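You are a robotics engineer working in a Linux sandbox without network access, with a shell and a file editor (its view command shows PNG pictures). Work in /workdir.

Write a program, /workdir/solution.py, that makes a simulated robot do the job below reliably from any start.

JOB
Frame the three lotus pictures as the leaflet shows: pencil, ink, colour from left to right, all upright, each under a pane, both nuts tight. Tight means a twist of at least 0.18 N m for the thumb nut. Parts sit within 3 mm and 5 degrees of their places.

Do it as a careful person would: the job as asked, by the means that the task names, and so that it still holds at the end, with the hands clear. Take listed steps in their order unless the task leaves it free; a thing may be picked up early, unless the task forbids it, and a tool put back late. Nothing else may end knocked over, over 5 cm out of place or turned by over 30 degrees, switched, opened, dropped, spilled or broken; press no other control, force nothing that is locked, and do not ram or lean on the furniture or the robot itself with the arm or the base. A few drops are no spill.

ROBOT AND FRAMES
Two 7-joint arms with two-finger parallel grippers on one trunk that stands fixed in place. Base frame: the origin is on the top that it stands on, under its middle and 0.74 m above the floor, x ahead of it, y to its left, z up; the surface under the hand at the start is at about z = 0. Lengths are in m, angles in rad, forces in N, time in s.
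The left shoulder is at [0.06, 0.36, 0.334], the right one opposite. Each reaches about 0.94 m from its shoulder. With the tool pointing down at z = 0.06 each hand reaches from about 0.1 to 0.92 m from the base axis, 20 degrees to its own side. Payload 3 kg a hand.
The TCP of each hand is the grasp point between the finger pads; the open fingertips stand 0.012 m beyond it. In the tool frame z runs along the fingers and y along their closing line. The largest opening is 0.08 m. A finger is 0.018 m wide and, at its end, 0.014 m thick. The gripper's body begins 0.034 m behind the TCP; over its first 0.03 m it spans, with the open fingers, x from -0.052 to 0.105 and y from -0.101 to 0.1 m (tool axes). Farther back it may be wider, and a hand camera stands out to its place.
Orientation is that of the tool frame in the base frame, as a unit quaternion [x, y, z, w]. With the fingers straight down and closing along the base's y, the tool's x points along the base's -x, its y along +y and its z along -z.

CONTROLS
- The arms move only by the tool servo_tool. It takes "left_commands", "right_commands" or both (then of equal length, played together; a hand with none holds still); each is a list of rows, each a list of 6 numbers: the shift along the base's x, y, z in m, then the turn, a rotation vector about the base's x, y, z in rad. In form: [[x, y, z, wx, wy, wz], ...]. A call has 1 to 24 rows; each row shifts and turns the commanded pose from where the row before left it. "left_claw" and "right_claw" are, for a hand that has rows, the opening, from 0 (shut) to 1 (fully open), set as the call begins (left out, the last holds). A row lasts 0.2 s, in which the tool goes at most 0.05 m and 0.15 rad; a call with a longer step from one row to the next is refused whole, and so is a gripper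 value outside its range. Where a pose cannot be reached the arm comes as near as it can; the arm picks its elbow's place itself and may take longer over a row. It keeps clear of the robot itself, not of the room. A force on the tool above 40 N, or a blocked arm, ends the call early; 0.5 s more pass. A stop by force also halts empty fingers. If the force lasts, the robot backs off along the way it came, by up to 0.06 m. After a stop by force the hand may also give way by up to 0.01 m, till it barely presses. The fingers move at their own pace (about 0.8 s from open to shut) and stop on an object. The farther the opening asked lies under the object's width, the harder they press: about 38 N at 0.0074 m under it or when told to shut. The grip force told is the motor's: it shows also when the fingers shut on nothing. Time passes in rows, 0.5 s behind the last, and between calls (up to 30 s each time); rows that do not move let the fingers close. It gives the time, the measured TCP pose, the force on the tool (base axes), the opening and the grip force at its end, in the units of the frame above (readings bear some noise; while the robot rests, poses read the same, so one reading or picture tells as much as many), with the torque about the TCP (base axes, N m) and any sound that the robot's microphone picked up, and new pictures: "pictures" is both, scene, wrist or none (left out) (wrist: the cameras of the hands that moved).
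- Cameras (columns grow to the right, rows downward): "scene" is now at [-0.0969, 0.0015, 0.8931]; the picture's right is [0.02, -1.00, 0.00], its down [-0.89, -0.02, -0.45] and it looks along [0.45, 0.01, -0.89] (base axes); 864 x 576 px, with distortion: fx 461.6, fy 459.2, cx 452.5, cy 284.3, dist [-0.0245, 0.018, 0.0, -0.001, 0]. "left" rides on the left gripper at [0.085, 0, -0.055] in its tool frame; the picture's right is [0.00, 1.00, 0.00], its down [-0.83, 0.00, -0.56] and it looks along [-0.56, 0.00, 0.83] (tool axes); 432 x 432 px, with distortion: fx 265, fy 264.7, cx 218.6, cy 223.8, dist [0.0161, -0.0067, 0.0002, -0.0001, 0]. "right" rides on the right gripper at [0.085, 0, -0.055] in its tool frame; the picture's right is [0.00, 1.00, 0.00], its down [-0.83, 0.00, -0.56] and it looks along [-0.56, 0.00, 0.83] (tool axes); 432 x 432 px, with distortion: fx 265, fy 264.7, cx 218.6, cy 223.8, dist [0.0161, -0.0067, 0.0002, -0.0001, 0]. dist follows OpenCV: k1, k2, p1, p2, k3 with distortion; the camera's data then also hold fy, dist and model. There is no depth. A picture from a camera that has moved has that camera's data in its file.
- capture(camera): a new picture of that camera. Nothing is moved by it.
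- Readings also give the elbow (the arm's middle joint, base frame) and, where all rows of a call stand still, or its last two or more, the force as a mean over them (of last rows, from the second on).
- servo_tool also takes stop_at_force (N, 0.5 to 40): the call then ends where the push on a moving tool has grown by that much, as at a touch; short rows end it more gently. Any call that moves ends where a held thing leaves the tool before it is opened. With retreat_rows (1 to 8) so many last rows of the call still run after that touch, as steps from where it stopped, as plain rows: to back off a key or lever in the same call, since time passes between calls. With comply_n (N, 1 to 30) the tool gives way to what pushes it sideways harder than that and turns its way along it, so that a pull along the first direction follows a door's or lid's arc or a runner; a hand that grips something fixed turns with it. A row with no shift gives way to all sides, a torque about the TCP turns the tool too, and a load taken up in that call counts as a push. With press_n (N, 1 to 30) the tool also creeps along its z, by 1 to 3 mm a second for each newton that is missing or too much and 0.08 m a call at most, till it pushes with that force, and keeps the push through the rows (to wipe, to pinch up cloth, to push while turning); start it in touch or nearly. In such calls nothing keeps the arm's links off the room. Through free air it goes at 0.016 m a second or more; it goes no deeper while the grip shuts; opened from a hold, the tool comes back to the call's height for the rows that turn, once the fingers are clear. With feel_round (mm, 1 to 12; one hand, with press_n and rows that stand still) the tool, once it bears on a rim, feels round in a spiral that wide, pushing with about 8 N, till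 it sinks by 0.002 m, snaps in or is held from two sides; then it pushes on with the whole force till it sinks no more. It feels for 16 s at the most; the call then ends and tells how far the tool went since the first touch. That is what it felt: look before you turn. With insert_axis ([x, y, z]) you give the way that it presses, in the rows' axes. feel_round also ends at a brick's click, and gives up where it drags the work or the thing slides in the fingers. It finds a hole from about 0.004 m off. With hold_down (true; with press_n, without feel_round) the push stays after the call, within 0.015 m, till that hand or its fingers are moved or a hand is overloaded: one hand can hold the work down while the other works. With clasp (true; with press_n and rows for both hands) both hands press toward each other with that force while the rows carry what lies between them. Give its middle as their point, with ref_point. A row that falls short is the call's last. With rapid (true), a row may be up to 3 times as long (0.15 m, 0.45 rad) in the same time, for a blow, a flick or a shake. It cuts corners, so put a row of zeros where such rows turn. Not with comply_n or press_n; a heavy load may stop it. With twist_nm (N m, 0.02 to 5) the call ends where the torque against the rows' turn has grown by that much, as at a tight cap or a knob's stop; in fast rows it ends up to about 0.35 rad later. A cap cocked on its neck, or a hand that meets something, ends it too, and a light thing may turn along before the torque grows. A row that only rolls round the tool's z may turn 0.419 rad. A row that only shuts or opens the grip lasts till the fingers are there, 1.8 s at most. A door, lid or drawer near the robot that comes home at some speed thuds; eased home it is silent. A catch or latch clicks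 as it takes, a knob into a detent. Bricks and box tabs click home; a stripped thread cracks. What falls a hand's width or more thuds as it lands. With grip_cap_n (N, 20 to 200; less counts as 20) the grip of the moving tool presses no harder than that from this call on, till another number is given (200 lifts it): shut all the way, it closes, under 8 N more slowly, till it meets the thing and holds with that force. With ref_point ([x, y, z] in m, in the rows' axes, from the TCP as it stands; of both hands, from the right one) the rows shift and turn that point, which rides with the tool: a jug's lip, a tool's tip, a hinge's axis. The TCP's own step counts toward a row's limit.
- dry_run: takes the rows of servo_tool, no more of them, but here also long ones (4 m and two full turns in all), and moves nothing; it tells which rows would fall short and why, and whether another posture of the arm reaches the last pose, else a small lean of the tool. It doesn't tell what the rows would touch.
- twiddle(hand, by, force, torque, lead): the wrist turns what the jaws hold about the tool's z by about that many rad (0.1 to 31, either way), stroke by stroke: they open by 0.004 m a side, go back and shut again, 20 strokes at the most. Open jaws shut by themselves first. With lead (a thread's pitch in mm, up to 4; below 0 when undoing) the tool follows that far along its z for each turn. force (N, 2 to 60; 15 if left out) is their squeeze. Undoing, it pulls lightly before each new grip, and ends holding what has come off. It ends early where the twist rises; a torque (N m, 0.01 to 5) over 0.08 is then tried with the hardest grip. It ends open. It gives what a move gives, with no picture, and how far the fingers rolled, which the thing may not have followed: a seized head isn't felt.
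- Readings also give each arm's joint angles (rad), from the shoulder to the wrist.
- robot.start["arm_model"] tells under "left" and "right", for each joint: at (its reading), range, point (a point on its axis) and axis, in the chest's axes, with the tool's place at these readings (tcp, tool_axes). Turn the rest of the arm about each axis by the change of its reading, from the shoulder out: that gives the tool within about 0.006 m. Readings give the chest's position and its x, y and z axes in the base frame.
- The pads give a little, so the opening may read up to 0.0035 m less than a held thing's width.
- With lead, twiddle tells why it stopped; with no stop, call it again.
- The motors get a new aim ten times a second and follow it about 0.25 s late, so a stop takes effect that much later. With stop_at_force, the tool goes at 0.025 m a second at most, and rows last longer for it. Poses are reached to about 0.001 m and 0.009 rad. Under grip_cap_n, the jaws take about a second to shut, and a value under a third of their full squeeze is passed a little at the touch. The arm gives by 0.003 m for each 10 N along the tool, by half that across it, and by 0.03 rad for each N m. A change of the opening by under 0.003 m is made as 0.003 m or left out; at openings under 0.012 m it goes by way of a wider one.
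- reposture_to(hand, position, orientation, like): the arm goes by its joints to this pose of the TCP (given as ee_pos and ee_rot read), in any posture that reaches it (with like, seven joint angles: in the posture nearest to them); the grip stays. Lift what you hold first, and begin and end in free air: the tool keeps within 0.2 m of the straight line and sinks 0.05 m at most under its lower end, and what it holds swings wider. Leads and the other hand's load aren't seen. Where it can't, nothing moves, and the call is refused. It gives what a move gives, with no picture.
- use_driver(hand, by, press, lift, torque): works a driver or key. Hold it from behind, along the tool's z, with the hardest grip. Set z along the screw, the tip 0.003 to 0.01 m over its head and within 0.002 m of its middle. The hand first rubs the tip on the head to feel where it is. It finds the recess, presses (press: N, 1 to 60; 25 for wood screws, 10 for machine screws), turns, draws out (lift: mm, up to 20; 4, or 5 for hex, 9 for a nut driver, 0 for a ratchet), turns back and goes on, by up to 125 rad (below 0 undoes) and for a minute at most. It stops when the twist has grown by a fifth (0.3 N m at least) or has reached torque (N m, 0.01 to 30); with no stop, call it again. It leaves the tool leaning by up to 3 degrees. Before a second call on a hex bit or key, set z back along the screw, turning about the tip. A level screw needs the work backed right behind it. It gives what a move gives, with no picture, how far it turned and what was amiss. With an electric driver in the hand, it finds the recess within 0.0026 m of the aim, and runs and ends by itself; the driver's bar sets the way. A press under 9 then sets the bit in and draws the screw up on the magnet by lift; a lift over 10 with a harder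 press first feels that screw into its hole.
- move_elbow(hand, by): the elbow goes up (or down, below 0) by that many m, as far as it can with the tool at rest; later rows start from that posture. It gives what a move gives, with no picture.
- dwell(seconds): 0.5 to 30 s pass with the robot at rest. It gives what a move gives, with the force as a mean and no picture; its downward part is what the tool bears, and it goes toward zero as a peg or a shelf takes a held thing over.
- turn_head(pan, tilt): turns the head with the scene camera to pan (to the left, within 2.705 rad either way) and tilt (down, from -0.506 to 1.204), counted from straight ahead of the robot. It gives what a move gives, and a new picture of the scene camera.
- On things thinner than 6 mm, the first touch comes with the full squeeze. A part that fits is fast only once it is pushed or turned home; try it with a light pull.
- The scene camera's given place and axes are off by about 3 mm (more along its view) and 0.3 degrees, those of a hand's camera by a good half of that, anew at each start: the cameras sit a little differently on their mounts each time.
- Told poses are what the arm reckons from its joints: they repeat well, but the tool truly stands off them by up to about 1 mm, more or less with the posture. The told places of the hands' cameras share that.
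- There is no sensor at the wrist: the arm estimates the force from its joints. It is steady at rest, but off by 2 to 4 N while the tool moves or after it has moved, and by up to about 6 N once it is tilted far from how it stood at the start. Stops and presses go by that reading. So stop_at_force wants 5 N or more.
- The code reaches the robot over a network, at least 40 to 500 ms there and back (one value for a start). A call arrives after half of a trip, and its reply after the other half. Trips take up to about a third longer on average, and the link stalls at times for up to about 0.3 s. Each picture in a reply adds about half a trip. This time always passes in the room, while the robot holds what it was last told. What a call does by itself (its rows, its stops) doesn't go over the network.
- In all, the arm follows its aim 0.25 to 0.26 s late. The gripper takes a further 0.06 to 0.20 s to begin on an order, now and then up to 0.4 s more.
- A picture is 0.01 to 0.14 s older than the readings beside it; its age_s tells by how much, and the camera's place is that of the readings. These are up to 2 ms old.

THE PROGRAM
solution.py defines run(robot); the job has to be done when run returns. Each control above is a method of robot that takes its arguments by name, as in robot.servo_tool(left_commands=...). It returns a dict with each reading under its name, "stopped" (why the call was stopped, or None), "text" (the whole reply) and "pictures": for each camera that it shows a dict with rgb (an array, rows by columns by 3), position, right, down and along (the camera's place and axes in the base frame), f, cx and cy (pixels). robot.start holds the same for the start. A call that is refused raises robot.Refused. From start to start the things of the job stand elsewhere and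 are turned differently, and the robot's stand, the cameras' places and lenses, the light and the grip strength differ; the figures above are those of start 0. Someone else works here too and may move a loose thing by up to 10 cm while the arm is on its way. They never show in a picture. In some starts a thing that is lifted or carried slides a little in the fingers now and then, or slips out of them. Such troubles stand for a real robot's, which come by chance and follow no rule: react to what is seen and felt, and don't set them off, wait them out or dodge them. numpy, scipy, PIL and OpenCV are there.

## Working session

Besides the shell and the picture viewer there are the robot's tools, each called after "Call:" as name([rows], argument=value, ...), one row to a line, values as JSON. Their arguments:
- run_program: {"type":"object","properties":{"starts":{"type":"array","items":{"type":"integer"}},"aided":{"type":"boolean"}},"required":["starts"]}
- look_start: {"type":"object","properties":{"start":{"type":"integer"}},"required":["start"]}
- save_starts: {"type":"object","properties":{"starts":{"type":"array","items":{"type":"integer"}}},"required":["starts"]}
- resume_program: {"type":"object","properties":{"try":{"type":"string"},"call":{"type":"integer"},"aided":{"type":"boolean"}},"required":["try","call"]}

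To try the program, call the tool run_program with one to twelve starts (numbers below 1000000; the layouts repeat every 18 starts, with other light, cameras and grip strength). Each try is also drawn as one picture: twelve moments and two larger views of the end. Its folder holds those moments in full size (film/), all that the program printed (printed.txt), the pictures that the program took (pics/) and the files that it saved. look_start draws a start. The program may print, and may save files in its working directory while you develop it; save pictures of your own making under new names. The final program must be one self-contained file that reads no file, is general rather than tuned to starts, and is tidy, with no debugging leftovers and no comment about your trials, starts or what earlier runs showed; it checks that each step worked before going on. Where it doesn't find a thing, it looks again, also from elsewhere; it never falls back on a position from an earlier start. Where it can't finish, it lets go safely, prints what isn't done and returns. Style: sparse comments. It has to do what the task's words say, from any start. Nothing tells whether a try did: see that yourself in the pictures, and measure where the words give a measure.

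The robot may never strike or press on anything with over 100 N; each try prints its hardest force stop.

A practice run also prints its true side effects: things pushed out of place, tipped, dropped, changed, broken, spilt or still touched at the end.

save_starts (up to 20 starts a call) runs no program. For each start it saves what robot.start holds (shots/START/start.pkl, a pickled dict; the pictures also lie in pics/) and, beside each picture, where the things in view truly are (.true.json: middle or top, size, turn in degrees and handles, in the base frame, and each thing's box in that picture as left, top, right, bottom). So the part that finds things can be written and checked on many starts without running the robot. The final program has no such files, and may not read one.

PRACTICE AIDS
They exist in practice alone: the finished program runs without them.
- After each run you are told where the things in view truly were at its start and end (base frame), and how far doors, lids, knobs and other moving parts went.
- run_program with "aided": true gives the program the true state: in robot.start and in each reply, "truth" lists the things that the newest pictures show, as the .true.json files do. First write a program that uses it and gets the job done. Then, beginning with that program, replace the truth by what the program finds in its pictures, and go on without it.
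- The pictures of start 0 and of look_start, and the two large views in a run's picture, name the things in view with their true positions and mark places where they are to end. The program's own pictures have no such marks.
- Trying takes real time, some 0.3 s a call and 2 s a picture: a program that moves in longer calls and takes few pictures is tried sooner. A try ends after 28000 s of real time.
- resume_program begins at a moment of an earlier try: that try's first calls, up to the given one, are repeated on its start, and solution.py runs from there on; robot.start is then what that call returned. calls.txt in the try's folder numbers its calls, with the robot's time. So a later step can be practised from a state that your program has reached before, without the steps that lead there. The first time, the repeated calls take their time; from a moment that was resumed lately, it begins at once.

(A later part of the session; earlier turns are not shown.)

```bash
cd /workdir && cat src/05_dev* src/40_arm* src/50_bench*
```

```text
import pickle, time
import numpy as np
np.set_printoptions(precision=2, suppress=True, linewidth=200)
class DEV:
    calls = 0; views = 0; truth = {}; out = None; t = 0
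    @classmethod
    def log(c, *a):
        if c.out is None: c.out = open('log.txt', 'w')
        print('[%d v%d %.0fs]' % (c.calls, c.views, c.t), *a, file=c.out, flush=True)
    @classmethod
    def note(c, control, args, r):
        c.calls += 1; c.t = r.get('time_s', c.t)
        extra = [l for l in r['text'].split('\n') if not l.startswith(('left_', 'right_', 'time', 'chest', 'head', 'left joints', 'right joints'))]
        if control == 'servo_tool' and not r.get('stopped') and len(' '.join(e for e in extra if 'so far' not in e)) > 30 and 'press_n' not in args:
            h = 'left' if 'left_commands' in args else 'right'
            c.log('    TEXT', extra, r[h + '_ee_pos'], r[h + '_joint angles'])
        if r.get('stopped') or control not in ('servo_tool', 'capture') or 'press_n' in args:
            h = args.get('hand') or ('left' if 'left_commands' in args else 'right')
            c.log('   ', control, h, np.array(r[h + '_ee_pos']) * 1e3, 'F', r[h + '_ft_force'], np.round(r[h + ('_joint angles' if control == 'reposture_to' else '_ft_torque')], 2), 'w', r[h + '_width'], (r.get('stopped') or '')[:150])
            if extra and (control != 'servo_tool' or 'press_n' in args): c.log('     ', extra)
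        for h in ('left', 'right'):
            if h + '_elbow' in r and abs(r[h + '_elbow'][1]) > 0.45: c.log('ELBOW', h, r[h + '_elbow'], r[h + '_joint angles'])
    @classmethod
    def keep(c, v):
        c.views += 1
        pickle.dump(dict(lens={k: x for k, x in v.lens.items() if k != 'rgb'}, png=cv2.imencode('.png', v.lens['rgb'])[1], T=v.T, free=np.packbits(v.free), tool=getattr(v, 'tool', None)), open('v%03d.pkl' % c.views, 'wb'))
    rng = np.random.default_rng(); DROP = {}; SPOIL = {}; left = None; drops = 0; MOST = 6
    @classmethod
    def picture(c, im): cv2.imwrite('d%03d.png' % c.views, np.clip(im, 0, 255).astype(np.uint8)[::-1, ::-1])
    @classmethod
    def spoil(c, goal, kind, attempt):
        if attempt or kind.name not in c.SPOIL: return goal
        a = c.rng.uniform(0, 6.3); d = c.SPOIL[kind.name] * np.array([np.cos(a), np.sin(a)])
        c.log('  SPOIL', d * 1e3); return flat(*d) @ goal
    @classmethod
    def lifted(c, arm):
        c.arm = arm; c.left = None
        if c.drops < c.MOST and c.rng.random() < c.DROP.get(arm.load.kind.name, 0): c.left = int(c.rng.integers(4, 34))
    @classmethod
    def robot(c, robot):
        plain = robot.servo_tool
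        def servo_tool(**a):
            if c.left is None or not c.arm.load: return plain(**a)
            h = c.arm.side; rows = a[h + '_commands']
            if len(rows) < c.left or 'stop_at_force' in a:
                c.left -= len(rows); c.left = None if 'stop_at_force' in a else c.left
                return plain(**a)
            plain(**dict(a, **{h + '_commands': rows[:c.left]})); c.left = None; c.drops += 1
            plain(**{h + '_commands': [[0] * 6], h + '_claw': (c.arm.grip.width + 0.012) / 0.08})
            r = plain(**{h + '_commands': [[0] * 6]})
            c.log('DROPPED', c.arm.load.kind.name, r[h + '_ee_pos'])
            return dict(r, stopped='dev drop')
        robot.servo_tool = servo_tool
# ---------------------------------------------------------------- arms

DOWN = pose(w=(0, np.pi, 0))
TIP = np.array([-0.0088, 0, 0.0124])  # the fingertips' lowest edge when the tool leans
FINGER = np.array([(0, 0.0124), (0.0138, 0.0124), (0.015, -0.007), (0.028, -0.034)])  # outward, along the tool
WIDEST, LEAN = 0.08, 0.5
TRAVEL_HEIGHT, SWING_HEIGHT = 0.095, 0.115
PARK = np.array([0.42, 0.38, 0.36])


class Setback(Exception):
    """A step did not work out and has to be tried again."""


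class Missing(Setback):
    """A part is not where it was thought to be."""


def hand_at(x=0.0, y=0.0, z=0.0, yaw=0.0, lean=LEAN):
    """Tool pose that puts the fingertips' lowest edge at x, y, z of the turned frame."""
    return flat(yaw=yaw) @ pose((x, y, z), (0, lean, 0)) @ DOWN @ pose(-TIP)


@cache
def hand_points(opening):
    profile = np.vstack([np.linspace(a, b, int(norm(b - a) / 0.003) + 2) for a, b in zip(FINGER, FINGER[1:])])
    fingers = [(x, s * (opening / 2 + y), z) for y, z in profile for s in (1, -1) for x in np.linspace(-1, 1, 5) * TIP[0]]
    body = grid(np.linspace(-0.04, 0.04, 15), np.linspace(-0.102, 0.102, 36), [-0.034])
    wrist = grid([-0.052], [-0.05, 0, 0.05], [-0.04, -0.1, -0.2, -0.3])
    return np.vstack([fingers, body, wrist])


class Link:
    """The robot and its latest readings."""

    def __init__(self, robot):
        self.robot, self.readings = robot, dict(robot.start)

    def __call__(self, control, **arguments):
        try:
            reply = getattr(self.robot, control)(**arguments)
        except self.robot.Refused as refusal:
            raise Setback(f"{control} was refused: {refusal}") from None
        self.readings.update(reply)
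        DEV.note(control, arguments, reply)  # DEV
        return reply


class Arm:
    def __init__(self, link, side):
        self.link, self.side, self.sign = link, side, 1 if side == "left" else -1
        self.shoulder = np.array([0.06, 0.36 * self.sign, 0.334])
        self.aim = self.tool
        self.mount = inv(self.tool) @ View(link.readings["pictures"][side]).told
        self.mount_error = np.eye(4)
        self.calibrated = False
        self.load = self.grip = self.hold = None

    def read(self, name):
        return self.link.readings[f"{self.side}_{name}"]

    @property
    def tool(self):
        return pose(self.read("ee_pos"), Rotation.from_quat(self.read("ee_rot")).as_rotvec())

    def posture(self, T):
        """Rough joint angles for a tool pose, with the elbow on top."""
        out = apply(T, (0, 0, -0.21)) - self.shoulder
        inward = -self.sign * float(np.arctan2(out[1], out[0]))
        return [inward, 0.3, 0.0, 2.5, 0.0, 0.8, inward + self.sign * self.heading(T)]

    def slack(self, T):
        """Room left, in m, before the arm is folded, stretched or wound up too far at this tool pose."""
        shoulder, wound = apply(inv(T), self.shoulder), self.posture(T)[6]
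        stretch = np.hypot(norm(shoulder[:2]) - 0.088, shoulder[2] + 0.21)
        return min(stretch - 0.232, 0.69 - stretch, 0.1 * (1.9 - wound), 0.1 * (3.4 + wound))

    def reaches(self, *poses):
        other = flat(PARK[0], -self.sign * PARK[1])
        return all(self.slack(raised(T, dz)) >= 0 and apart(T, other) > 0.17 and self.sign * T[1, 3] > -0.3
                   for T in poses for dz in (0, 0.04))

    def heading(self, T):
        return wrap(yaw_of(T) + self.sign * 1.2) - self.sign * 1.2

    def unfolded(self, T):
        """T, pushed away from the shoulder as far as the arm needs."""
        for push in np.arange(0, 0.15, 0.005):
            out = T[:2, 3] - self.shoulder[:2]
            pushed = flat(*(push * out / norm(out))) @ T
            if self.slack(pushed) >= 0:
                return pushed
        return T

    def eye_on(self, T, distance, lean=LEAN):
        """Tool pose from which the hand's camera looks at T."""
        camera = level(T) @ pose(w=(0, lean, 0)) @ DOWN @ self.mount
        camera[:3, 3] = T[:3, 3] - distance * camera[:3, 2]
        return self.unfolded(camera @ inv(self.mount))

    def move(self, *goals, step=0.04, opening=None, rest=0, **options):
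        """Goes straight from pose to pose; tells why it was stopped, if it was."""
        rows, at = [], self.aim
        for goal in goals:
            way = between(at, goal)
            n = int(max(norm(way[:3]) / step, norm(way[3:]) / min(0.14, 10 * step))) + 1
            rows, at = rows + [(way / n).tolist()] * n, goal
        rows += [[0.0] * 6] * rest
        if opening is not None:
            options[f"{self.side}_claw"] = min(opening / WIDEST, 1)
        for i in range(0, len(rows), 24):
            stopped = self.link("servo_tool", **{f"{self.side}_commands": rows[i:i + 24]}, **options)["stopped"]
            if stopped:
                self.aim = self.tool
                return stopped
        self.aim = at if norm(between(at, self.tool)[:3]) < 0.003 else self.tool
        return None

    def go(self, *goals, **options):
        stopped = self.move(*goals, **options)
        if self.load and not self.holds():
            raise Setback(f"the {self.load.kind.name} slipped out of the fingers")
        if stopped or norm(between(goals[-1], self.tool)[:3]) > 0.006:
            raise Missing(f"the {self.side} hand did not arrive ({stopped or 'out of reach'})")

    def way(self, start, goal, step):
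        """Poses from start to goal, turning the way round that the wrist allows."""
        turn = self.heading(goal) - self.heading(start)
        shift, tilt = between(start, goal)[:3], rotvec(flat(yaw=-turn) @ goal @ inv(start))
        n = int(max(norm(shift) / step, np.hypot(turn, norm(tilt)) / 0.13)) + 1
        return [self.unfolded(moved(moved(start, np.r_[shift, tilt] * t), np.r_[np.zeros(5), turn * t]))
                for t in np.linspace(0, 1, n + 1)]

    def travel(self, goal, opening=WIDEST):
        """Takes the empty hand up, across and down. High goals are reached by the joints, so that the elbow
        does not wander outward."""
        if goal[2, 3] > SWING_HEIGHT:
            self.go(self.unfolded(at_least(self.aim, SWING_HEIGHT)))
            with suppress(Setback):
                self.link("reposture_to", hand=self.side, position=goal[:3, 3].tolist(), like=self.posture(goal),
                          orientation=Rotation.from_matrix(goal[:3, :3]).as_quat().tolist())
            self.aim = self.tool
        elif self.aim[2, 3] < TRAVEL_HEIGHT - 0.02:
            self.go(self.unfolded(at_least(self.aim, TRAVEL_HEIGHT)))
        across = self.way(at_least(self.aim, TRAVEL_HEIGHT), at_least(goal, TRAVEL_HEIGHT), 0.04)
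        self.go(*across, goal, opening=opening, rest=1)
        self.aim = moved(self.aim, 0.5 * between(self.aim, self.tool))

    def touch(self, goal):
        """Creeps toward the goal; tells whether something was met."""
        return self.move(goal, step=0.001, stop_at_force=6.5) is not None

    def bear_down(self, goal):
        """Creeps down toward the goal, and leans lightly on what it meets."""
        met = self.touch(goal)
        for push in (0.0018, 0.001, 0.001, 0.001):
            if met and self.tool[2, 3] - self.aim[2, 3] < 0.0016:
                self.go(raised(self.aim, -push), step=0.0005)
        return met

    def line_up(self, goal, points, tolerance):
        """Hops onto the goal until the points, given in the tool's frame, are within tolerance sideways."""
        aim = goal
        for attempt in range(8):
            self.go(raised(aim, 0.006))
            self.go(aim, step=0.0013)
            miss = abs(apply(self.tool, points) - apply(goal, points))[:, :2].max()
            DEV.log("   hop", between(self.tool, goal) * 1e3, "%.2f" % (miss * 1e3))  # DEV
            if miss < tolerance * (1 + attempt / 8):
                return
            aim = moved(aim, 0.7 * between(self.tool, goal))

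    def holds(self):
        return bool(self.load) and self.read("grip_force") > 4

    def set_opening(self, opening, force=20):
        self.move(opening=opening, rest=1, grip_cap_n=force)
        return self.read("width")

    def look(self):
        view = View(self.link("capture", camera=self.side)["pictures"][self.side], self.mount_error)
        view.tool, half = view.told @ inv(self.mount), self.read("width") / 2
        for s in (1, -1):
            for piece in (((-0.002, 0.014), (0.011, 0.014), (-0.002, -0.009), (0.018, -0.009)),
                          ((0.002, -0.009), (0.018, -0.006), (0.011, -0.036), (0.06, -0.036))):
                view.hide(apply(view.tool, [(x, s * (half + y), z) for y, z in piece for x in (-0.012, 0.012)]))
        DEV.keep(view)  # DEV
        return view

    def park(self):
        rest = pose(PARK * [1, self.sign, 1]) @ DOWN
        if norm(between(self.aim, rest)) > 0.01:
            self.travel(rest)
# ---------------------------------------------------------------- where things are

LEAST_SCORE = {"board": 0.25, "back": 0.55, "front": 0.4, "picture": 0.7, "pane": 0.6, "nut": 0.65}
LANE = (FRONT_REST - BACK_REST) / 2  # from the back's middle to the gap between back and front
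LOOKOUTS = [(0.02, -0.3), (0.02, 0.3), (0.06, 0), (-0.14, 0), (0.02, -0.5), (0.16, -0.36), (0.16, 0.36)]


def footprint(kind, margin=0.0):
    """Points all over a part's underside."""
    hx, hy = np.array(kind.half) + margin
    return grid(np.linspace(-hx, hx, int(hx / 0.0025) + 2), np.linspace(-hy, hy, int(hy / 0.0025) + 2), [-kind.thick])


def pane_in(tint):
    """The pane-shaped patch with the most tint in a plan of millimetre cells, as (mean tint, pose)."""
    patches = []
    for degrees in np.arange(-90, 90, 1.5):
        shape = cv2.warpAffine(np.pad(np.ones((79, 55), np.float32), ((11, 11), (23, 23))),
                               cv2.getRotationMatrix2D((50, 50), degrees, 1), (101, 101))
        _, mean, _, (j, i) = cv2.minMaxLoc(cv2.filter2D(tint, -1, shape / shape.sum(), borderType=cv2.BORDER_CONSTANT))
        patches.append((mean, (i - tint.shape[0] // 2) / 1000, (j - tint.shape[1] // 2) / 1000, 0, np.radians(degrees)))
    mean, *place = max(patches)
    return mean, flat(*place)


class Bench:
    """Keeps track of the parts."""

    def __init__(self, link, arms):
        self.link, self.arms = link, arms
        self.scene_shift = np.zeros(2)
        self.board = self.back = self.front = None
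        self.loose, self.mistaken, self.lookouts = [], [], []
        self.pictures, self.panes, self.closed, self.nuts = [], [], False, []
        self.watch = None

    @property
    def frame(self):
        return self.front if self.closed else self.back

    @property
    def frame_top(self):
        return BACK.top + self.closed * FRONT.thick

    @property
    def leaflet(self):
        """A wedge behind the board that takes in the standing leaflet."""
        return Part(LEAFLET, self.board.T @ pose((0.17, 0, -BOARD_TOP), (0, -1, 0)) @ flat(0.15))

    def others(self, part):
        nuts = [Part(NUT, self.front.T @ flat(0, y, NUT.thick)) for y in self.nuts]
        back = Part(BACK, raised(self.front.T, -FRONT.thick)) if self.closed else self.back
        return [p for p in (self.board, self.leaflet, back, self.front, *nuts, *self.loose) if p is not part]

    def depth(self, part, points, margin):
        return np.max([other.depth(points, margin) for other in self.others(part)], 0)

    def settle(self, part):
        """Lowers the part's pose onto whatever lies under it."""
        T, points = level(part.T, 0), footprint(part.kind, -0.007) * [1, 1, 0]
        ground = self.depth(part, apply(T, points), 0.001)
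        along_x, along_y, z = linprog([0, 0, 1], -points - [0, 0, 1], -ground, bounds=(-0.5, 0.5)).x
        part.T = T @ pose((0, 0, z), (np.arctan(along_y), -np.arctan(along_x), 0)) @ flat(z=part.kind.thick)

    def arms_for(self, T):
        return sorted(self.arms, key=lambda arm: -arm.sign * (T[1, 3] - self.board.T[1, 3] + 0.05))

    def engage(self, arm):
        """Gives the board over to one arm."""
        for other in self.arms:
            if other is not arm:
                other.park()
        if not arm.calibrated:
            self.calibrate(arm)
        return arm

    def survey(self):
        """Finds the parts in a picture of the scene camera."""
        for arm in self.arms:
            arm.park()
        view = View(self.link("capture", camera="scene")["pictures"]["scene"])
        view.T = flat(*self.scene_shift) @ view.T
        DEV.keep(view)  # DEV

        def find(kind, span=(0.22, 0.3), turn=np.pi, clear_of=None):
            for score, T in view.search(kind, flat(0.33, 0, kind.top), span, turn, 4):
                DEV.log("  scene", kind.name, "%.2f (%d %d %d)" % (score, *T[:2, 3] * 1e3, np.degrees(yaw_of(T))))  # DEV
                if score > LEAST_SCORE[kind.name] and not (clear_of and clear_of.covers(T)):
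                    return Part(kind, T)
            return None

        board = find(BOARD, (0.12, 0.2), 0.25)
        back = None if self.closed else find(back_holding(self.pictures, self.panes))
        front = find(FRONT, clear_of=back)
        if not (board and front and (back or self.closed or self.back and self.back.covers(front.T, 0.06))):
            raise Missing("the board or the frame is not in sight")
        self.board, self.back, self.front = board, back or self.back, front
        if self.closed:
            front.T = level(front.T, self.frame_top)
        self.loose, self.lookouts = [], list(LOOKOUTS)
        for kind in (PICTURE, NUT, PANE):
            for part in self.new_parts(view, kind, self.board.T @ flat(-0.03), (0.25, 0.54), self.mistaken):
                self.loose.append(part)

    def new_parts(self, view, kind, around, span, mistaken=()):
        """The parts of a kind in a view that are not yet accounted for."""
        laid = [Part(PICTURE, self.frame.T @ flat(y=POCKET_Y[name]), name) for name in self.pictures]
        for score, T in view.search(kind, level(around, kind.top), span, count=14 if kind is PANE else 6):
            if score < LEAST_SCORE[kind.name] or not view.plausible(kind, T) or self.leaflet.depth(T[None, :3, 3]) > 0:
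                continue
            name, T = view.read_picture(T) if kind is PICTURE else ("", T)
            parts = [*self.others(None), *laid, *mistaken]
            known = [p.T for p in parts if p.kind is kind and p.name == name]
            known += [p.T @ flat(*SUN) for p in parts if kind is NUT and p.name == "colour"]
            *there, here, beside = view.project([K[:3, 3] for K in known + [T, T @ flat(0.015)]])
            if all(norm(pixel - here) > norm(beside - here) for pixel in there):
                DEV.log("  found", name or kind.name, "%.2f (%d %d %d)" % (score, *T[:2, 3] * 1e3, np.degrees(yaw_of(T))))  # DEV
                yield Part(kind, T, name)

    def find(self, kind, needed, name=""):
        """The loose part of this kind that is nearest to the frame; looks round while some are missing."""
        def known():
            return [part for part in self.loose if part.kind is kind and part.name == name]

        if kind is PANE and len(known()) < needed and not any(self.back.covers(p.T, 0.05) for p in known()):
            pane = Part(PANE, self.back.T)
            self.loose += [pane] * self.spot_pane(pane)
        while len(known()) < needed and self.lookouts:
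            T = self.board.T @ flat(*self.lookouts.pop(0))
            arm = self.engage(self.arms_for(T)[0])
            T[1, 3] = min(T[1, 3], self.arms[0].shoulder[1])
            arm.travel(arm.eye_on(T, 0.3))
            view = arm.look()
            self.loose += [part for part in self.new_parts(view, kind, T, (0.2, 0.22)) if view.locate(kind, part.T)]
        if not known():
            raise Missing(f"no {name or 'loose'} {kind.name} is in sight")
        return min(known(), key=lambda part: apart(part.T, self.frame.T @ flat(LANE)))

    def sight(self, arm, part, eye, span=0.02):
        """Updates the part's pose from a picture that the hand takes at eye."""
        arm.travel(eye)
        view = arm.look()
        fit = view.locate(part.kind, part.T, span)
        if not fit:
            raise Missing(f"the {part.kind.name} is not where it was")
        DEV.log("  sight", arm.side, part.kind.name, six(fit.T) * 1e3, "moved", between(part.T, fit.T) * 1e3, "%.2f" % fit.support)  # DEV
        part.T = fit.T
        return view, fit

    def plan_of_back(self, arm, y):
        view, _ = self.sight(arm, self.back, arm.eye_on(self.back.T @ flat(0.05, y), 0.26))
        colours, seen = view.plan(raised(self.back.T, -PANE.thick), 0.15, 0.22, 0.001)
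        return np.where(seen[..., None], colours, np.nan), view.T[:3, 3]

    def watch_back(self, arm, pane):
        """Notes how the back looks before a pane comes near it."""
        y = 0.06 * np.sign(pane.T[1, 3] - self.back.T[1, 3])
        self.watch = arm, y, self.plan_of_back(arm, y)[0]

    def spot_pane(self, pane):
        """Finds a pane on the back by the tint that it has added there."""
        if not self.watch:
            return False
        arm, y, before = self.watch
        now, eye = self.plan_of_back(self.engage(arm), y)
        change = now - before
        change -= np.nanmedian(change, (0, 1))
        paper = np.nanmedian(before[130:170, 200:240], (0, 1))
        expected = np.log1p(PANE_OPACITY * (np.exp(paper - before) * PANE_COLOUR - 1))
        change, expected = (c - 0.8 * c.mean(2, keepdims=True) for c in (change, expected))  # shadows count less
        share = np.nan_to_num((change * expected).sum(2) / (expected * expected + 3e-5).sum(2))
        tint, place = pane_in(np.clip(1.2 * cv2.medianBlur(np.float32(share), 5), -1, 1))
        DEV.log("  tint %.3f" % tint, six(place) * 1e3)  # DEV
        DEV.picture(share * 100 + 80)  # DEV
        if tint < 0.28:
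            return False
        seen, options = self.back.T @ place, []
        sight = seen[:3, 3] - eye
        for dz in np.arange(-0.016, 0.007, 0.002):
            pane.T = flat(*(sight * dz / sight[2])) @ seen
            self.settle(pane)
            options.append((abs(pane.T[2, 3] - seen[2, 3] - dz), dz, pane.T))
        pane.T = min(options)[2]
        DEV.log("  spotted", six(inv(self.back.T) @ pane.T) * 1e3)  # DEV
        return True

    def inspect(self, arm, part):
        """Takes a close look at a part and at its neighbours."""
        if part.kind is PANE and self.back.covers(part.T, 0.05) and self.spot_pane(part):
            return
        try:
            view, _ = self.sight(self.engage(arm), part, arm.eye_on(pose(part.T[:3, 3]), 0.19), 0.035)
        except Missing:
            self.mistaken.append(part)
            raise
        if part.kind is PICTURE:
            part.name, part.T = view.read_picture(part.T)
        for other in (*self.loose, self.frame):
            if other is not part and part.kind is not FRONT and other.covers(part.T, 0.06):
                other.T = (view.locate(other.kind, other.T, 0.01) or other).T

    def calibrate(self, arm):
        """Finds how the hand's camera sits on its mount, from several views of the frame."""
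        frame = self.frame
        surveyed, (x, y, z) = frame.T, frame.T[:3, 3]
        shots = [self.sight(arm, frame, arm.eye_on(flat(max(x, 0.24), y, z, arm.sign * yaw), distance, lean))
                 for distance, yaw, lean in ((0.22, 0, LEAN), (0.19, -1.2, LEAN), (0.17, -2.1, 0),
                                             (0.17, -0.8, 0), (0.17, 0.4, 0), (0.16, 0, LEAN))]
        height_spread = 0.0001 if tilt_of(frame.T) < 0.02 else 0.01

        def misfit(x):
            errors = [x[:3] / 0.003, x[3:6] / 0.005, [(x[8] - z) / height_spread]]
            for view, fit in shots:
                view.T = view.told @ from_six(x[:6])
                errors.append(view.misfit(from_six(x[6:]), fit.marks) * 0.3)
            return np.concatenate(errors)

        best = least_squares(misfit, np.r_[np.zeros(6), six(frame.T)], x_scale=0.001)
        DEV.log("calibrate", arm.side, best.x * 1e3, "res %.2f" % (best.fun.std() / 0.3))  # DEV
        if best.fun.std() > 0.3:
            raise Missing("the frame moved while it was looked at")
        arm.mount_error, arm.calibrated, frame.T = from_six(best.x[:6]), True, from_six(best.x[6:])
        if not self.scene_shift.any():
            self.scene_shift = np.clip(between(surveyed, frame.T)[:2], -0.012, 0.012)
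            for part in (self.board, self.front, *self.loose):
                part.T = flat(*self.scene_shift) @ part.T

    def rests_for(self, part):
        """Free places on the board to set a part down, the best first."""
        kind, steps = part.kind, np.arange(-10, 11) * 0.01
        shifts = sorted(grid(steps, steps, [0]), key=norm)
        if kind.sheet:
            spots = sorted((self.board.T @ flat(*rest) for rest in SHEET_RESTS), key=partial(apart, part.T))
        else:
            spots = [self.board.T @ flat(BACK_REST if part is self.back else FRONT_REST) @ pose(s) for s in shifts]
        for spot in spots:
            spot = level(spot, kind.top)
            if self.board.covers(spot, -0.06) and self.depth(part, apply(spot, footprint(kind)), 0.006).max() < 0.001:
                yield spot
```

```bash
cd /workdir && cat src/60_job*
```

```text
# ---------------------------------------------------------------- the job

TWIST, LEAST_TWIST = 0.28, 0.22
LOWEST_CARRY, FLUSH = 0.026, 0.0012
RETRY_SHIFTS = 0.0007 * np.array([(0, 0), (0, 0), (-1, 0), (1, 0), (0, -1), (0, 1)])
MOST_TRIES = 20


@dataclass
class Grip:
    hand: np.ndarray  # the tool's pose in the part's frame
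    width: float
    opening: float
    force: float


def grips(kind, fitting):
    """Ways to hold a part, best first; fewer of them serve for fitting it than for moving it."""
    if kind.sheet:
        return [Grip(hand_at(x, y, z - kind.thick, yaw, lean), 0.055, opening, 20)
                for yaw in (0, np.pi) for x in (-0.001, 0.01, -0.012, 0.02, -0.022)[:1 if fitting else 5]
                for lean in (LEAN, 0.6, 0.7, 0.25, 0)[:3 if fitting else 5] for z in (-0.0001, 0.0007)
                for y, opening in ((0, 0.068), (0, 0.062), (0.002, 0.0615), (-0.002, 0.0615))]
    if kind is FRONT:
        return [Grip(hand_at(0.012, y, -0.008, yaw, lean), 0.033, 0.046, 200)
                for yaw in (0, np.pi) for lean in (0.3, 0) for y in (0.04, -0.04)]
    if kind is NUT:
        return [Grip(hand_at(-TIP[0] * (1 - 1.5 * lean), 0, z, yaw, lean), 0.025, 0.036, 30)
                for z in ((-0.0108,) if fitting else (-0.0108, -0.006, -0.0025))
                for lean in ((0,) if fitting else (0, 0.3, 0.6))
                for yaw in sorted(np.arange(-11, 13) * np.pi / 12, key=abs)]
    return [Grip(hand_at(0.034, y, -0.006, yaw, 0), 0.0234, 0.036, 200) for yaw in (0, np.pi) for y in (0.04, -0.04)]


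def unrolled(part):
    """The pose to grip a part at. A sheet with one side up is taken with a level hand, at its lower side."""
    roll = np.arcsin(part.T[2, 1]) * part.kind.sheet
    return raised(part.T, -abs(part.kind.half[1] * np.sin(roll))) @ pose(w=(-roll, 0, 0))


class Job:
    def __init__(self, robot):
        self.link = Link(robot)
        self.arms = [Arm(self.link, "left"), Arm(self.link, "right")]
        self.bench = Bench(self.link, self.arms)
        self.room_made, self.misses = False, 0

    def arms_for(self, part):
        """The arms, the handier one first."""
        return sorted(self.bench.arms_for(part.T), key=lambda arm: apart(arm.aim, part.T) > 0.05)

    def plan(self, part, target, fitting=False):
        """An arm and a grip that take the part to its target, and what is in the fingers' way."""
        options, others = [], self.bench.others(part)
        choice = sorted(grips(part.kind, fitting), key=lambda g: part.kind is NUT and
                        int(tilt_of(part.T @ g.hand @ DOWN) / 0.35))
        if self.misses > 1:
            np.random.default_rng(self.misses).shuffle(choice)
        places = [unrolled(part), target]
        for margin, arm, grip in product((0.003 if part.kind.sheet else 0.006, 0.001), self.arms_for(part), choice):
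            if arm.reaches(*[T @ grip.hand for T in places]):
                hand = np.vstack([hand_points(grip.opening), hand_points(grip.width)])
                points = np.vstack([apply(T @ grip.hand, hand) for T in places[:1 if fitting else 2]])
                depths = [other.depth(points, margin).max() for other in others]
                if max(depths) < 0:
                    return arm, grip, None
                options.append((max(depths), arm, grip, others[np.argmax(depths)]))
        DEV.log("  tight", part.kind.name, *[(round(o[0], 4), o[3].kind.name) for o in sorted(options, key=lambda o: o[0])[:1]])  # DEV
        return min(options, key=lambda option: option[0], default=[None] * 4)[1:]

    def reach_for(self, arm, part, grip, beyond=0.0):
        """Lowers the open fingers round a part."""
        over = raised(unrolled(part) @ grip.hand, 0.04)
        if part.kind is PANE and self.bench.back.covers(part.T, 0.05):
            arm.travel(over)
        else:
            self.bench.sight(arm, part, over, 0.006)
        top = apply(part.T, footprint(part.kind) * [1, 1, 0])[:, 2].max()
        part.T = unrolled(part)
        goal = raised(part.T @ grip.hand, -beyond)
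        arm.go(at_least(goal, top + 0.022), opening=grip.opening, grip_cap_n=grip.force, step=0.005, rest=1)
        if not arm.bear_down(goal) and arm.tool[2, 3] - goal[2, 3] > 0.0005:
            arm.touch(moved(arm.aim, between(arm.tool, goal)))
        DEV.log("  at grip", between(goal, arm.tool)[:3] * 1e3, six(grip.hand @ DOWN)[[0, 1, 2, 4, 5]] * 1e3, grip.opening, beyond)  # DEV
        if arm.tool[2, 3] - goal[2, 3] > beyond + (0.01 if part.kind.sheet else 0.004):
            raise Missing(f"something is in the way of the {part.kind.name}")

    def pick(self, arm, part, grip):
        """Lifts a part. Every other try at a sheet goes down to whatever it lies on."""
        self.misses += 1
        self.reach_for(arm, part, grip, 0.012 * (part.kind.sheet and self.misses % 2 == 0))
        width = arm.set_opening(grip.width - 0.01, grip.force)
        DEV.log("  shut %.0f" % (width * 1e4), arm.read("grip_force"))  # DEV
        if not -0.0075 < width - grip.width < 0.003:
            raise Missing(f"the grip missed the {part.kind.name}")
        arm.load, arm.grip, arm.hold = part, grip, inv(arm.tool) @ part.T
        DEV.lifted(arm)  # DEV
        arm.go(raised(arm.aim, 0.01), step=0.005)
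        self.misses = 0

    def carry(self, arm, goal):
        """Takes the load to the goal, just above whatever it passes."""
        load, path = arm.load, arm.way(arm.aim, goal @ inv(arm.hold), 0.018)
        points = np.vstack([apply(arm.hold, footprint(load.kind)), hand_points(arm.grip.width)])
        lifts = [max(self.bench.depth(load, there, 0.01).max() + 0.008, LOWEST_CARRY - there[:, 2].min(), 0)
                 for there in (apply(T, points) for T in path)]
        heights = maximum_filter1d([T[2, 3] + lift for T, lift in zip(path, lifts)], 3)
        arm.go(*[raised(T, z - T[2, 3]) for T, z in zip(path, heights)], step=0.025, rest=1)

    def check_hold(self, arm):
        """Measures how the load sits in the fingers, and blanks it out of the view that is returned."""
        view, kind = arm.look(), arm.load.kind
        spread = [0.005, 0.005, 0.002, 1e-4, 1e-4, 1e-4] if kind is NUT else [0.005, 0.002, 0.002, 0.02, 0.1, 0.02]
        fit = view.best_fit(kind, view.tool @ arm.hold, spread, (4, 2, 2), (20, 12, 7, 4, 2, 2))
        DEV.log("  hold", six(inv(view.tool @ arm.hold) @ fit.T) * 1e3, "%.2f" % fit.support, len(fit.marks[0]))  # DEV
        if fit.support < 0.6:
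            raise Setback(f"the {kind.name} is not seen in the hand")
        arm.hold = inv(view.tool) @ fit.T
        x, _, z = apply(inv(arm.hold), TIP + grid([0], [-0.035, 0.035], [0])).T
        if kind.sheet and (z.min() < -0.0055 or abs(x).max() > 0.008):
            raise Setback(f"the {kind.name} sits badly in the hand")
        view.hide(apply(fit.T, [*footprint(kind, 0.003), *footprint(kind, 0.003) * [1, 1, 0]]))
        return view

    def release(self, arm):
        arm.load.T, arm.load = arm.tool @ arm.hold, None
        arm.set_opening(arm.grip.width + 0.005, arm.grip.force)
        arm.go(raised(arm.aim, 0.012), step=0.004)

    def set_down(self, arm, spot):
        self.carry(arm, raised(spot, 0.015))
        arm.touch(raised(spot @ inv(arm.hold), -0.01))
        self.release(arm)

    def put_aside(self, part):
        DEV.log("ASIDE", part.kind.name)  # DEV
        self.inspect(part)
        for spot in islice(self.bench.rests_for(part), 6):
            arm, grip, _ = self.plan(part, spot)
            if arm:
                self.pick(self.bench.engage(arm), part, grip)
                return self.set_down(arm, spot)
        raise Missing(f"the {part.kind.name} cannot be moved")

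    def insert(self, arm, seat, depth):
        """Lowers the load by depth into its seat on the frame, and lets go of it there."""
        frame, kind = self.bench.frame, arm.load.kind
        aside = flat({NUT: 0.035, FRONT: 0.118}.get(kind, LANE + 0.005))
        ends = [(0, s * STUD_Y, 0) if kind is FRONT else (*(s * np.array(kind.half)), 0) for s in (1, -1)]
        y = apply(inv(frame.T), arm.load.T[:3, 3])[1]
        if kind.sheet and abs(y) > 0.1:
            self.carry(arm, level(frame.T) @ flat(LANE, np.clip(y, -0.2, 0.2)))
        for attempt, shift in enumerate(RETRY_SHIFTS):
            self.carry(arm, level(frame.T) @ seat @ aside)
            fit = self.check_hold(arm).refit(frame.kind, level(frame.T, self.bench.frame_top))
            if fit.support < 0.55:
                raise Missing("the frame is not where it was")
            DEV.log("  frame again", between(frame.T @ seat, fit.T @ seat) * 1e3, "%.2f" % fit.support, len(fit.marks[0]))  # DEV
            frame.T = fit.T
            goal = level(frame.T, self.bench.frame_top) @ seat @ flat(*shift) @ inv(arm.hold)
            goal = DEV.spoil(goal, kind, attempt)  # DEV
            self.carry(arm, raised(goal @ arm.hold, depth + 0.0075))
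            arm.line_up(raised(goal, depth + 0.0015), apply(arm.hold, ends), 0.0003)
            arm.bear_down(raised(arm.aim, -depth - 0.0055))
            DEV.log("  seated", kind.name, between(goal, arm.tool) * 1e3)  # DEV
            if kind is NUT and arm.tool[2, 3] - goal[2, 3] > 0.003:
                arm.move(rest=4, press_n=6, feel_round=3)
            if arm.tool[2, 3] - goal[2, 3] < 0.0018:
                return self.release(arm)
            arm.go(raised(arm.aim, depth + 0.005), step=0.006)
        raise Setback(f"the {kind.name} does not go in")

    def inspect(self, part):
        self.bench.inspect(self.arms_for(part)[0], part)

    def sits_in(self, part, seat, beside=0.006, below=0.012, above=0.012):
        """Whether the part lies in its seat on the frame, within these bounds."""
        corners = grid([-1, 1], [-1, 1], [0]) * [*part.kind.half, 0] * (part.kind is not NUT)
        off = apply(part.T, corners) - apply(self.bench.frame.T @ seat, corners)
        DEV.log("  off", part.kind.name, abs(off[:, :2]).max() * 1e3, off[:, 2] * 1e3) if abs(off).max() < 0.02 else 0  # DEV
        return abs(off[:, :2]).max() < beside and -below < off[:, 2].mean() and off[:, 2].max() < above

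    def is_seated(self, part, seat, **bounds):
        self.inspect(part)
        return self.sits_in(part, seat, **bounds)

    def bring(self, part, seat, depth):
        """Takes a part to its seat, or first does what that needs."""
        bench = self.bench
        target = bench.frame.T @ seat
        arm, grip, blocker = self.plan(part, target, fitting=True)
        DEV.log("BRING", part.kind.name, part.name, arm and arm.side)  # DEV
        movable = bench.loose + [bench.front] * (not bench.closed)
        if blocker in movable and blocker.T[2, 3] > part.T[2, 3]:
            return self.put_aside(blocker)
        hides_back = part is bench.front and bench.back.covers(part.T, 0.05)
        if blocker or not arm or hides_back or self.misses > 1 or part.kind is NUT and tilt_of(part.T) > 0.2:
            return self.put_aside(part)
        bench.engage(arm)
        if part.kind is PANE and not bench.back.covers(part.T, 0.05):
            bench.watch_back(arm, part)
        self.pick(arm, part, grip)
        self.insert(arm, seat, depth)

    def make_room(self):
        """Lays the back and the front square on their own fields of the board."""
        bench = self.bench
        for arm in reversed(self.arms):
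            if not arm.calibrated:
                bench.engage(arm)
        for part in (bench.back, bench.front):
            rest = next(bench.rests_for(part), part.T)
            if apart(rest, part.T) > 0.02 or abs(yaw_of(inv(rest) @ part.T)) > 0.1:
                self.put_aside(part)
                return self.inspect(part)
        self.room_made = True

    def hand_for(self, part, *poses):
        return self.bench.engage(max(self.arms_for(part), key=lambda arm: arm.reaches(*poses)))

    def feel_ends(self, sheet, seat):
        """Feels how far a sheet stands proud of its seat, at the end that is worse."""
        ends = [level(self.bench.back.T, BACK.top) @ seat @ hand_at(x) for x in (0.03, -0.025)]
        arm, heights = self.hand_for(sheet, *ends), []
        arm.travel(raised(ends[0], 0.02), opening=0.028)
        for end in ends:
            arm.go(raised(end, 0.011), step=0.02)
            arm.bear_down(raised(end, -0.005))
            heights.append(arm.tool[2, 3] - end[2, 3])
            arm.go(raised(end, 0.014))
        DEV.log("  proud", np.array(heights) * 1e3)  # DEV
        return max(heights) if max(heights) > FLUSH else min(heights)

    def coax(self, sheet, seat):
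        """Pushes in the ends and sides of a sheet that rests on the pocket's walls, so that it drops."""
        top = level(self.bench.back.T @ seat, BACK.top + 0.001)
        strokes = [(top @ hand_at(s * start - TIP[0], lean=0), top @ hand_at(s * end - TIP[0], lean=0), wide, narrow)
                   for start, end, wide, narrow in ((0.058, 0.047, 0.025, 0.025), (0.028, 0.028, 0.07, 0.052))
                   for s in (1, -1)]
        arm = self.hand_for(sheet, *[stroke[0] for stroke in strokes])
        DEV.log("COAX", arm.side)  # DEV
        arm.travel(raised(strokes[0][0], 0.03))
        for start, end, wide, narrow in strokes:
            arm.go(raised(start, 0.03), raised(start, 0.008), opening=wide, step=0.015)
            arm.touch(start)
            arm.go(end, step=0.002)
            arm.set_opening(narrow)
            arm.set_opening(wide)
            arm.go(raised(start, 0.002), raised(start, 0.03))

    def lay(self, sheet, name, laid, seat, depth):
        """Brings a sheet to its pocket, or, once it is there, makes sure that it lies flat in it."""
        bench = self.bench
        if self.sits_in(sheet, seat):
            proud = self.feel_ends(sheet, seat)
            if proud > FLUSH:
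                self.coax(sheet, seat)
                self.inspect(bench.back)
                proud = self.feel_ends(sheet, seat)
            if -0.002 < proud <= FLUSH:
                DEV.log("LAID", name, sheet.kind.name)  # DEV
                laid.append(name)
                bench.loose.remove(sheet)
                bench.back.kind, bench.watch = back_holding(bench.pictures, bench.panes), None
                return
            self.inspect(sheet)
        self.bring(sheet, seat, depth)

    def lay_picture(self, name):
        picture = self.bench.find(PICTURE, 1, name)
        self.inspect(picture)
        if picture.name != name:
            raise Missing(f"that is not the {name} picture")
        self.lay(picture, name, self.bench.pictures, flat(0, POCKET_Y[name], -PANE.thick), POCKET_DEPTH)

    def lay_pane(self):
        bench = self.bench
        pane = bench.find(PANE, len(POCKET_Y) - len(bench.panes))
        seats = {name: flat(y=y) for name, y in POCKET_Y.items() if name not in bench.panes}
        if not any(self.sits_in(pane, seat) for seat in seats.values()):
            self.inspect(pane)
        name = min(seats, key=lambda name: min(apart(pane.T, bench.back.T @ seats[name]), 0.04))
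        self.lay(pane, name, bench.panes, seats[name], PANE.thick)

    def close(self):
        front, seat = self.bench.front, flat(z=FRONT.thick)
        self.bench.closed = self.is_seated(front, seat, beside=0.015, below=0.002, above=0.002)
        if not self.bench.closed:
            self.bring(front, seat, STUD_LENGTH)

    def tighten(self, nut):
        """Runs a nut down its stud; tells whether the twist rose to a tight one."""
        nut.T = level(nut.T)
        arm, grip, _ = self.plan(nut, nut.T, fitting=True)
        if not arm:
            raise Missing("the stud is out of reach")
        self.reach_for(self.bench.engage(arm), nut, replace(grip, force=200))
        for by, torque in ((18, TWIST), (18, TWIST), (10, TWIST), (3, LEAST_TWIST)):
            stopped = self.link("twiddle", hand=arm.side, by=by, torque=torque, lead=THREAD_PITCH_MM)["stopped"]
            if stopped:
                break
        arm.aim = arm.tool
        arm.go(raised(arm.aim, 0.03), step=0.01)
        return "twist" in (stopped or "")

    def fasten(self):
        bench = self.bench
        nut = bench.find(NUT, 2 - len(bench.nuts))
        seats = {y: flat(0, y, NUT.thick + THREAD_LENGTH) for y in (STUD_Y, -STUD_Y) if y not in bench.nuts}
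        y = min(seats, key=lambda y: (not self.plan(nut, bench.front.T @ seats[y], True)[0],
                                      apart(nut.T, bench.front.T @ seats[y])))
        if not self.is_seated(nut, seats[y], above=0.003):
            return self.bring(nut, seats[y], STUD_LENGTH - FRONT.thick - THREAD_LENGTH)
        if not self.tighten(nut) or not self.is_seated(nut, flat(0, y, NUT.thick), above=0.003):
            raise Setback("the nut is not tight yet")
        DEV.log("TIGHT", y)  # DEV
        bench.loose.remove(nut)
        bench.nuts.append(y)

    def steps_left(self):
        bench = self.bench
        return ([("frame back", self.make_room)] * (not self.room_made)
                + [(f"{name} picture", partial(self.lay_picture, name)) for name in POCKET_Y if name not in bench.pictures]
                + [("pane", self.lay_pane)] * (len(POCKET_Y) - len(bench.panes))
                + [("frame front", self.close)] * (not bench.closed)
                + [("thumb nut", self.fasten)] * (2 - len(bench.nuts)))

    def let_go(self, arm):
        """Sets down what the hand still holds, notes where a lost load fell, and lifts the hand clear."""
        if arm.holds():
            with suppress(Setback, StopIteration):
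                self.set_down(arm, next(T for T in self.bench.rests_for(arm.load) if arm.reaches(T @ inv(arm.hold))))
        if arm.holds():
            arm.touch(raised(arm.aim, -0.07))
        if arm.load:
            arm.load.T = arm.tool @ arm.hold
            self.bench.settle(arm.load)
            DEV.log("  fell", six(arm.load.T) * 1e3)  # DEV
            arm.load = None
        arm.set_opening(arm.read("width") + 0.005)
        arm.move(arm.unfolded(at_least(arm.aim, TRAVEL_HEIGHT)), step=0.01)

    def run(self):
        for arm in self.arms:
            arm.move(raised(arm.aim, 0.04))
        tries, surveyed = Counter(), False
        while (steps := self.steps_left()) and tries[len(steps)] < MOST_TRIES:
            tries[len(steps)] += 1
            try:
                if not surveyed:
                    self.bench.survey()
                    surveyed = True
                steps[0][1]()
            except Setback as setback:
                print(f"Setback: {setback}")
                DEV.log("SETBACK", setback)  # DEV
                surveyed = surveyed and not isinstance(setback, Missing)
                for arm in self.arms:
                    self.let_go(arm)
        for arm in self.arms:
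            with suppress(Setback):
                arm.park()
        left = [name for name, _ in self.steps_left()]
        print("Not done: " + ", ".join(left) if left else "The pictures are framed.")


def run(robot):
    DEV.robot(robot)  # DEV
    Job(robot).run()
```

```bash
cd /workdir && ls runs | tail -12; cat dev/ev.sh dev/lg.sh dev/ed.py; cat dev/lib.py; cat build.py; ls dev
```

```text
020_start0
020_start1
020_start3
020_start5
021_start0
021_start7
021_start8
021_start9
022_start10
022_start11
022_start12
022_start13
#!/bin/bash
# ev.sh RUN regex [cols]
grep -h "${2:-SPOIL\|SETB\|limit\|ELBOW\|ASIDE\|TIGHT\|DROPPED\|fell\|tight\|TEXT}" /workdir/runs/$1/log.txt | sed 's/np.float64//; s/  */ /g; s/\([1-9]\.[0-9]\)[0-9]\+/\1/g' | cut -c1-${3:-150}
#!/bin/bash
# lg.sh RUN from-regex n
grep -v "hop\|reposture\|servo_tool.*changed by as\|stops so far" /workdir/runs/$1/log.txt | sed -n "/$2/,\$p" | head -${3:-40} | sed 's/  */ /g; s/\([0-9]\.[0-9]\)[0-9]\+/\1/g' | cut -c1-${4:-130}
def sub(f,a,b):
    f='/workdir/src/'+{'dev':'05_dev','head':'10_head','parts':'20_parts','view':'30_view','arm':'40_arm','bench':'50_bench','job':'60_job'}[f]+'.py'
    s=open(f).read()
    if isinstance(a,tuple):
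        assert s.count(a[0])==1,(f,a,s.count(a[0])); i=s.index(a[0]); j=s.index(a[1],i) if a[1] else len(s); s=s[:i]+b+s[j:]
    else:
        assert s.count(a)==1,(f,a,s.count(a)); s=s.replace(a,b)
    open(f,'w').write(s)
import glob, json, pickle, time
exec('\n\n'.join(open(f).read() for f in sorted(glob.glob('/workdir/src/[0-9]*.py'))))
np.set_printoptions(precision=2, suppress=True, linewidth=200)
NAMES = {'frame back': BACK, 'frame front': FRONT, 'pencil picture': PICTURE, 'ink picture': PICTURE, 'colour picture': PICTURE, 'acrylic pane': PANE, 'thumb nut': NUT, 'framing board': BOARD}
def draw(v,k,f,r=45,sc=5,edges=None,img=None):
    c=v.project(f.T[:3,3]).round().astype(int)
    im=cv2.copyMakeBorder((v.rgb if img is None else img).clip(0,255).astype(np.uint8),*[r+300]*4,0)[c[1]+300:c[1]+300+2*r,c[0]+300:c[0]+300+2*r]
    im=cv2.resize(im,None,fx=sc,fy=sc,interpolation=cv2.INTER_CUBIC)
    for P,col in ((v.project(apply(f.T,(k.edges if edges is None else edges)[:,:3])),(255,0,0)),(f.marks[1],(0,255,255))):
        for p in P: cv2.circle(im,tuple(((p-c+r+.5)*sc-.5).round().astype(int)),1,col,-1)
    return im[::-1,::-1,::-1]
def load(run,i):
    d=pickle.load(open(glob.glob(f'/workdir/runs/{run}')[0]+f'/v{i:03d}.pkl','rb'))
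    v=View(dict(d['lens'],rgb=cv2.imdecode(d['png'],1))); v.T=d['T']; v.tool=d['tool']
    v.free=np.unpackbits(d['free']).reshape(v.free.shape); return v
def full(v,*fits,sc=2,img=None):
    im=cv2.resize((v.rgb if img is None else img).clip(0,255).astype(np.uint8),None,fx=sc,fy=sc,interpolation=cv2.INTER_CUBIC)
    for k,f in fits:
        for P,col in ((v.project(apply(f.T,k.edges[:,:3])),(255,0,0)),(f.marks[1],(0,255,255))):
            for p in P: cv2.circle(im,tuple(((p+.5)*sc-.5).round().astype(int)),1,col,-1)
    return im[::-1,::-1,::-1]
def sheet(ims,cols,name='a'):
    ims=list(ims)+[0*ims[0]]*(-len(ims)%cols)
    cv2.imwrite(f'/workdir/pics/{name}.png',np.vstack([np.hstack(ims[i:i+cols]) for i in range(0,len(ims),cols)]))
DEV.log=lambda *a:print(*a)
import glob,sys
final='final' in sys.argv
fs=[f for f in sorted(glob.glob('/workdir/src/[0-9]*.py')) if not(final and 'dev' in f)]+[a for a in sys.argv[1:] if a.endswith('.py')]
s='\n\n'.join(open(f).read() for f in fs)
if final: s=''.join(l for l in s.splitlines(True) if not l.rstrip().endswith('# DEV'))
open('/workdir/solution.py','w').write(s); compile(s,'solution.py','exec'); print(len(s.splitlines()),'lines')
ba.py
base.py
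e1.py
ed.py
ev.sh
geo.py
kin.py
lg.sh
lib.py
mont.py
show.py
t1.py
t2.py
t3.py
t4.py
t5.py
t_fit.py
t_nut.py
t_scene.py
vis0.py
x_elbow.py
x_nut.py
x_spoil.py
```

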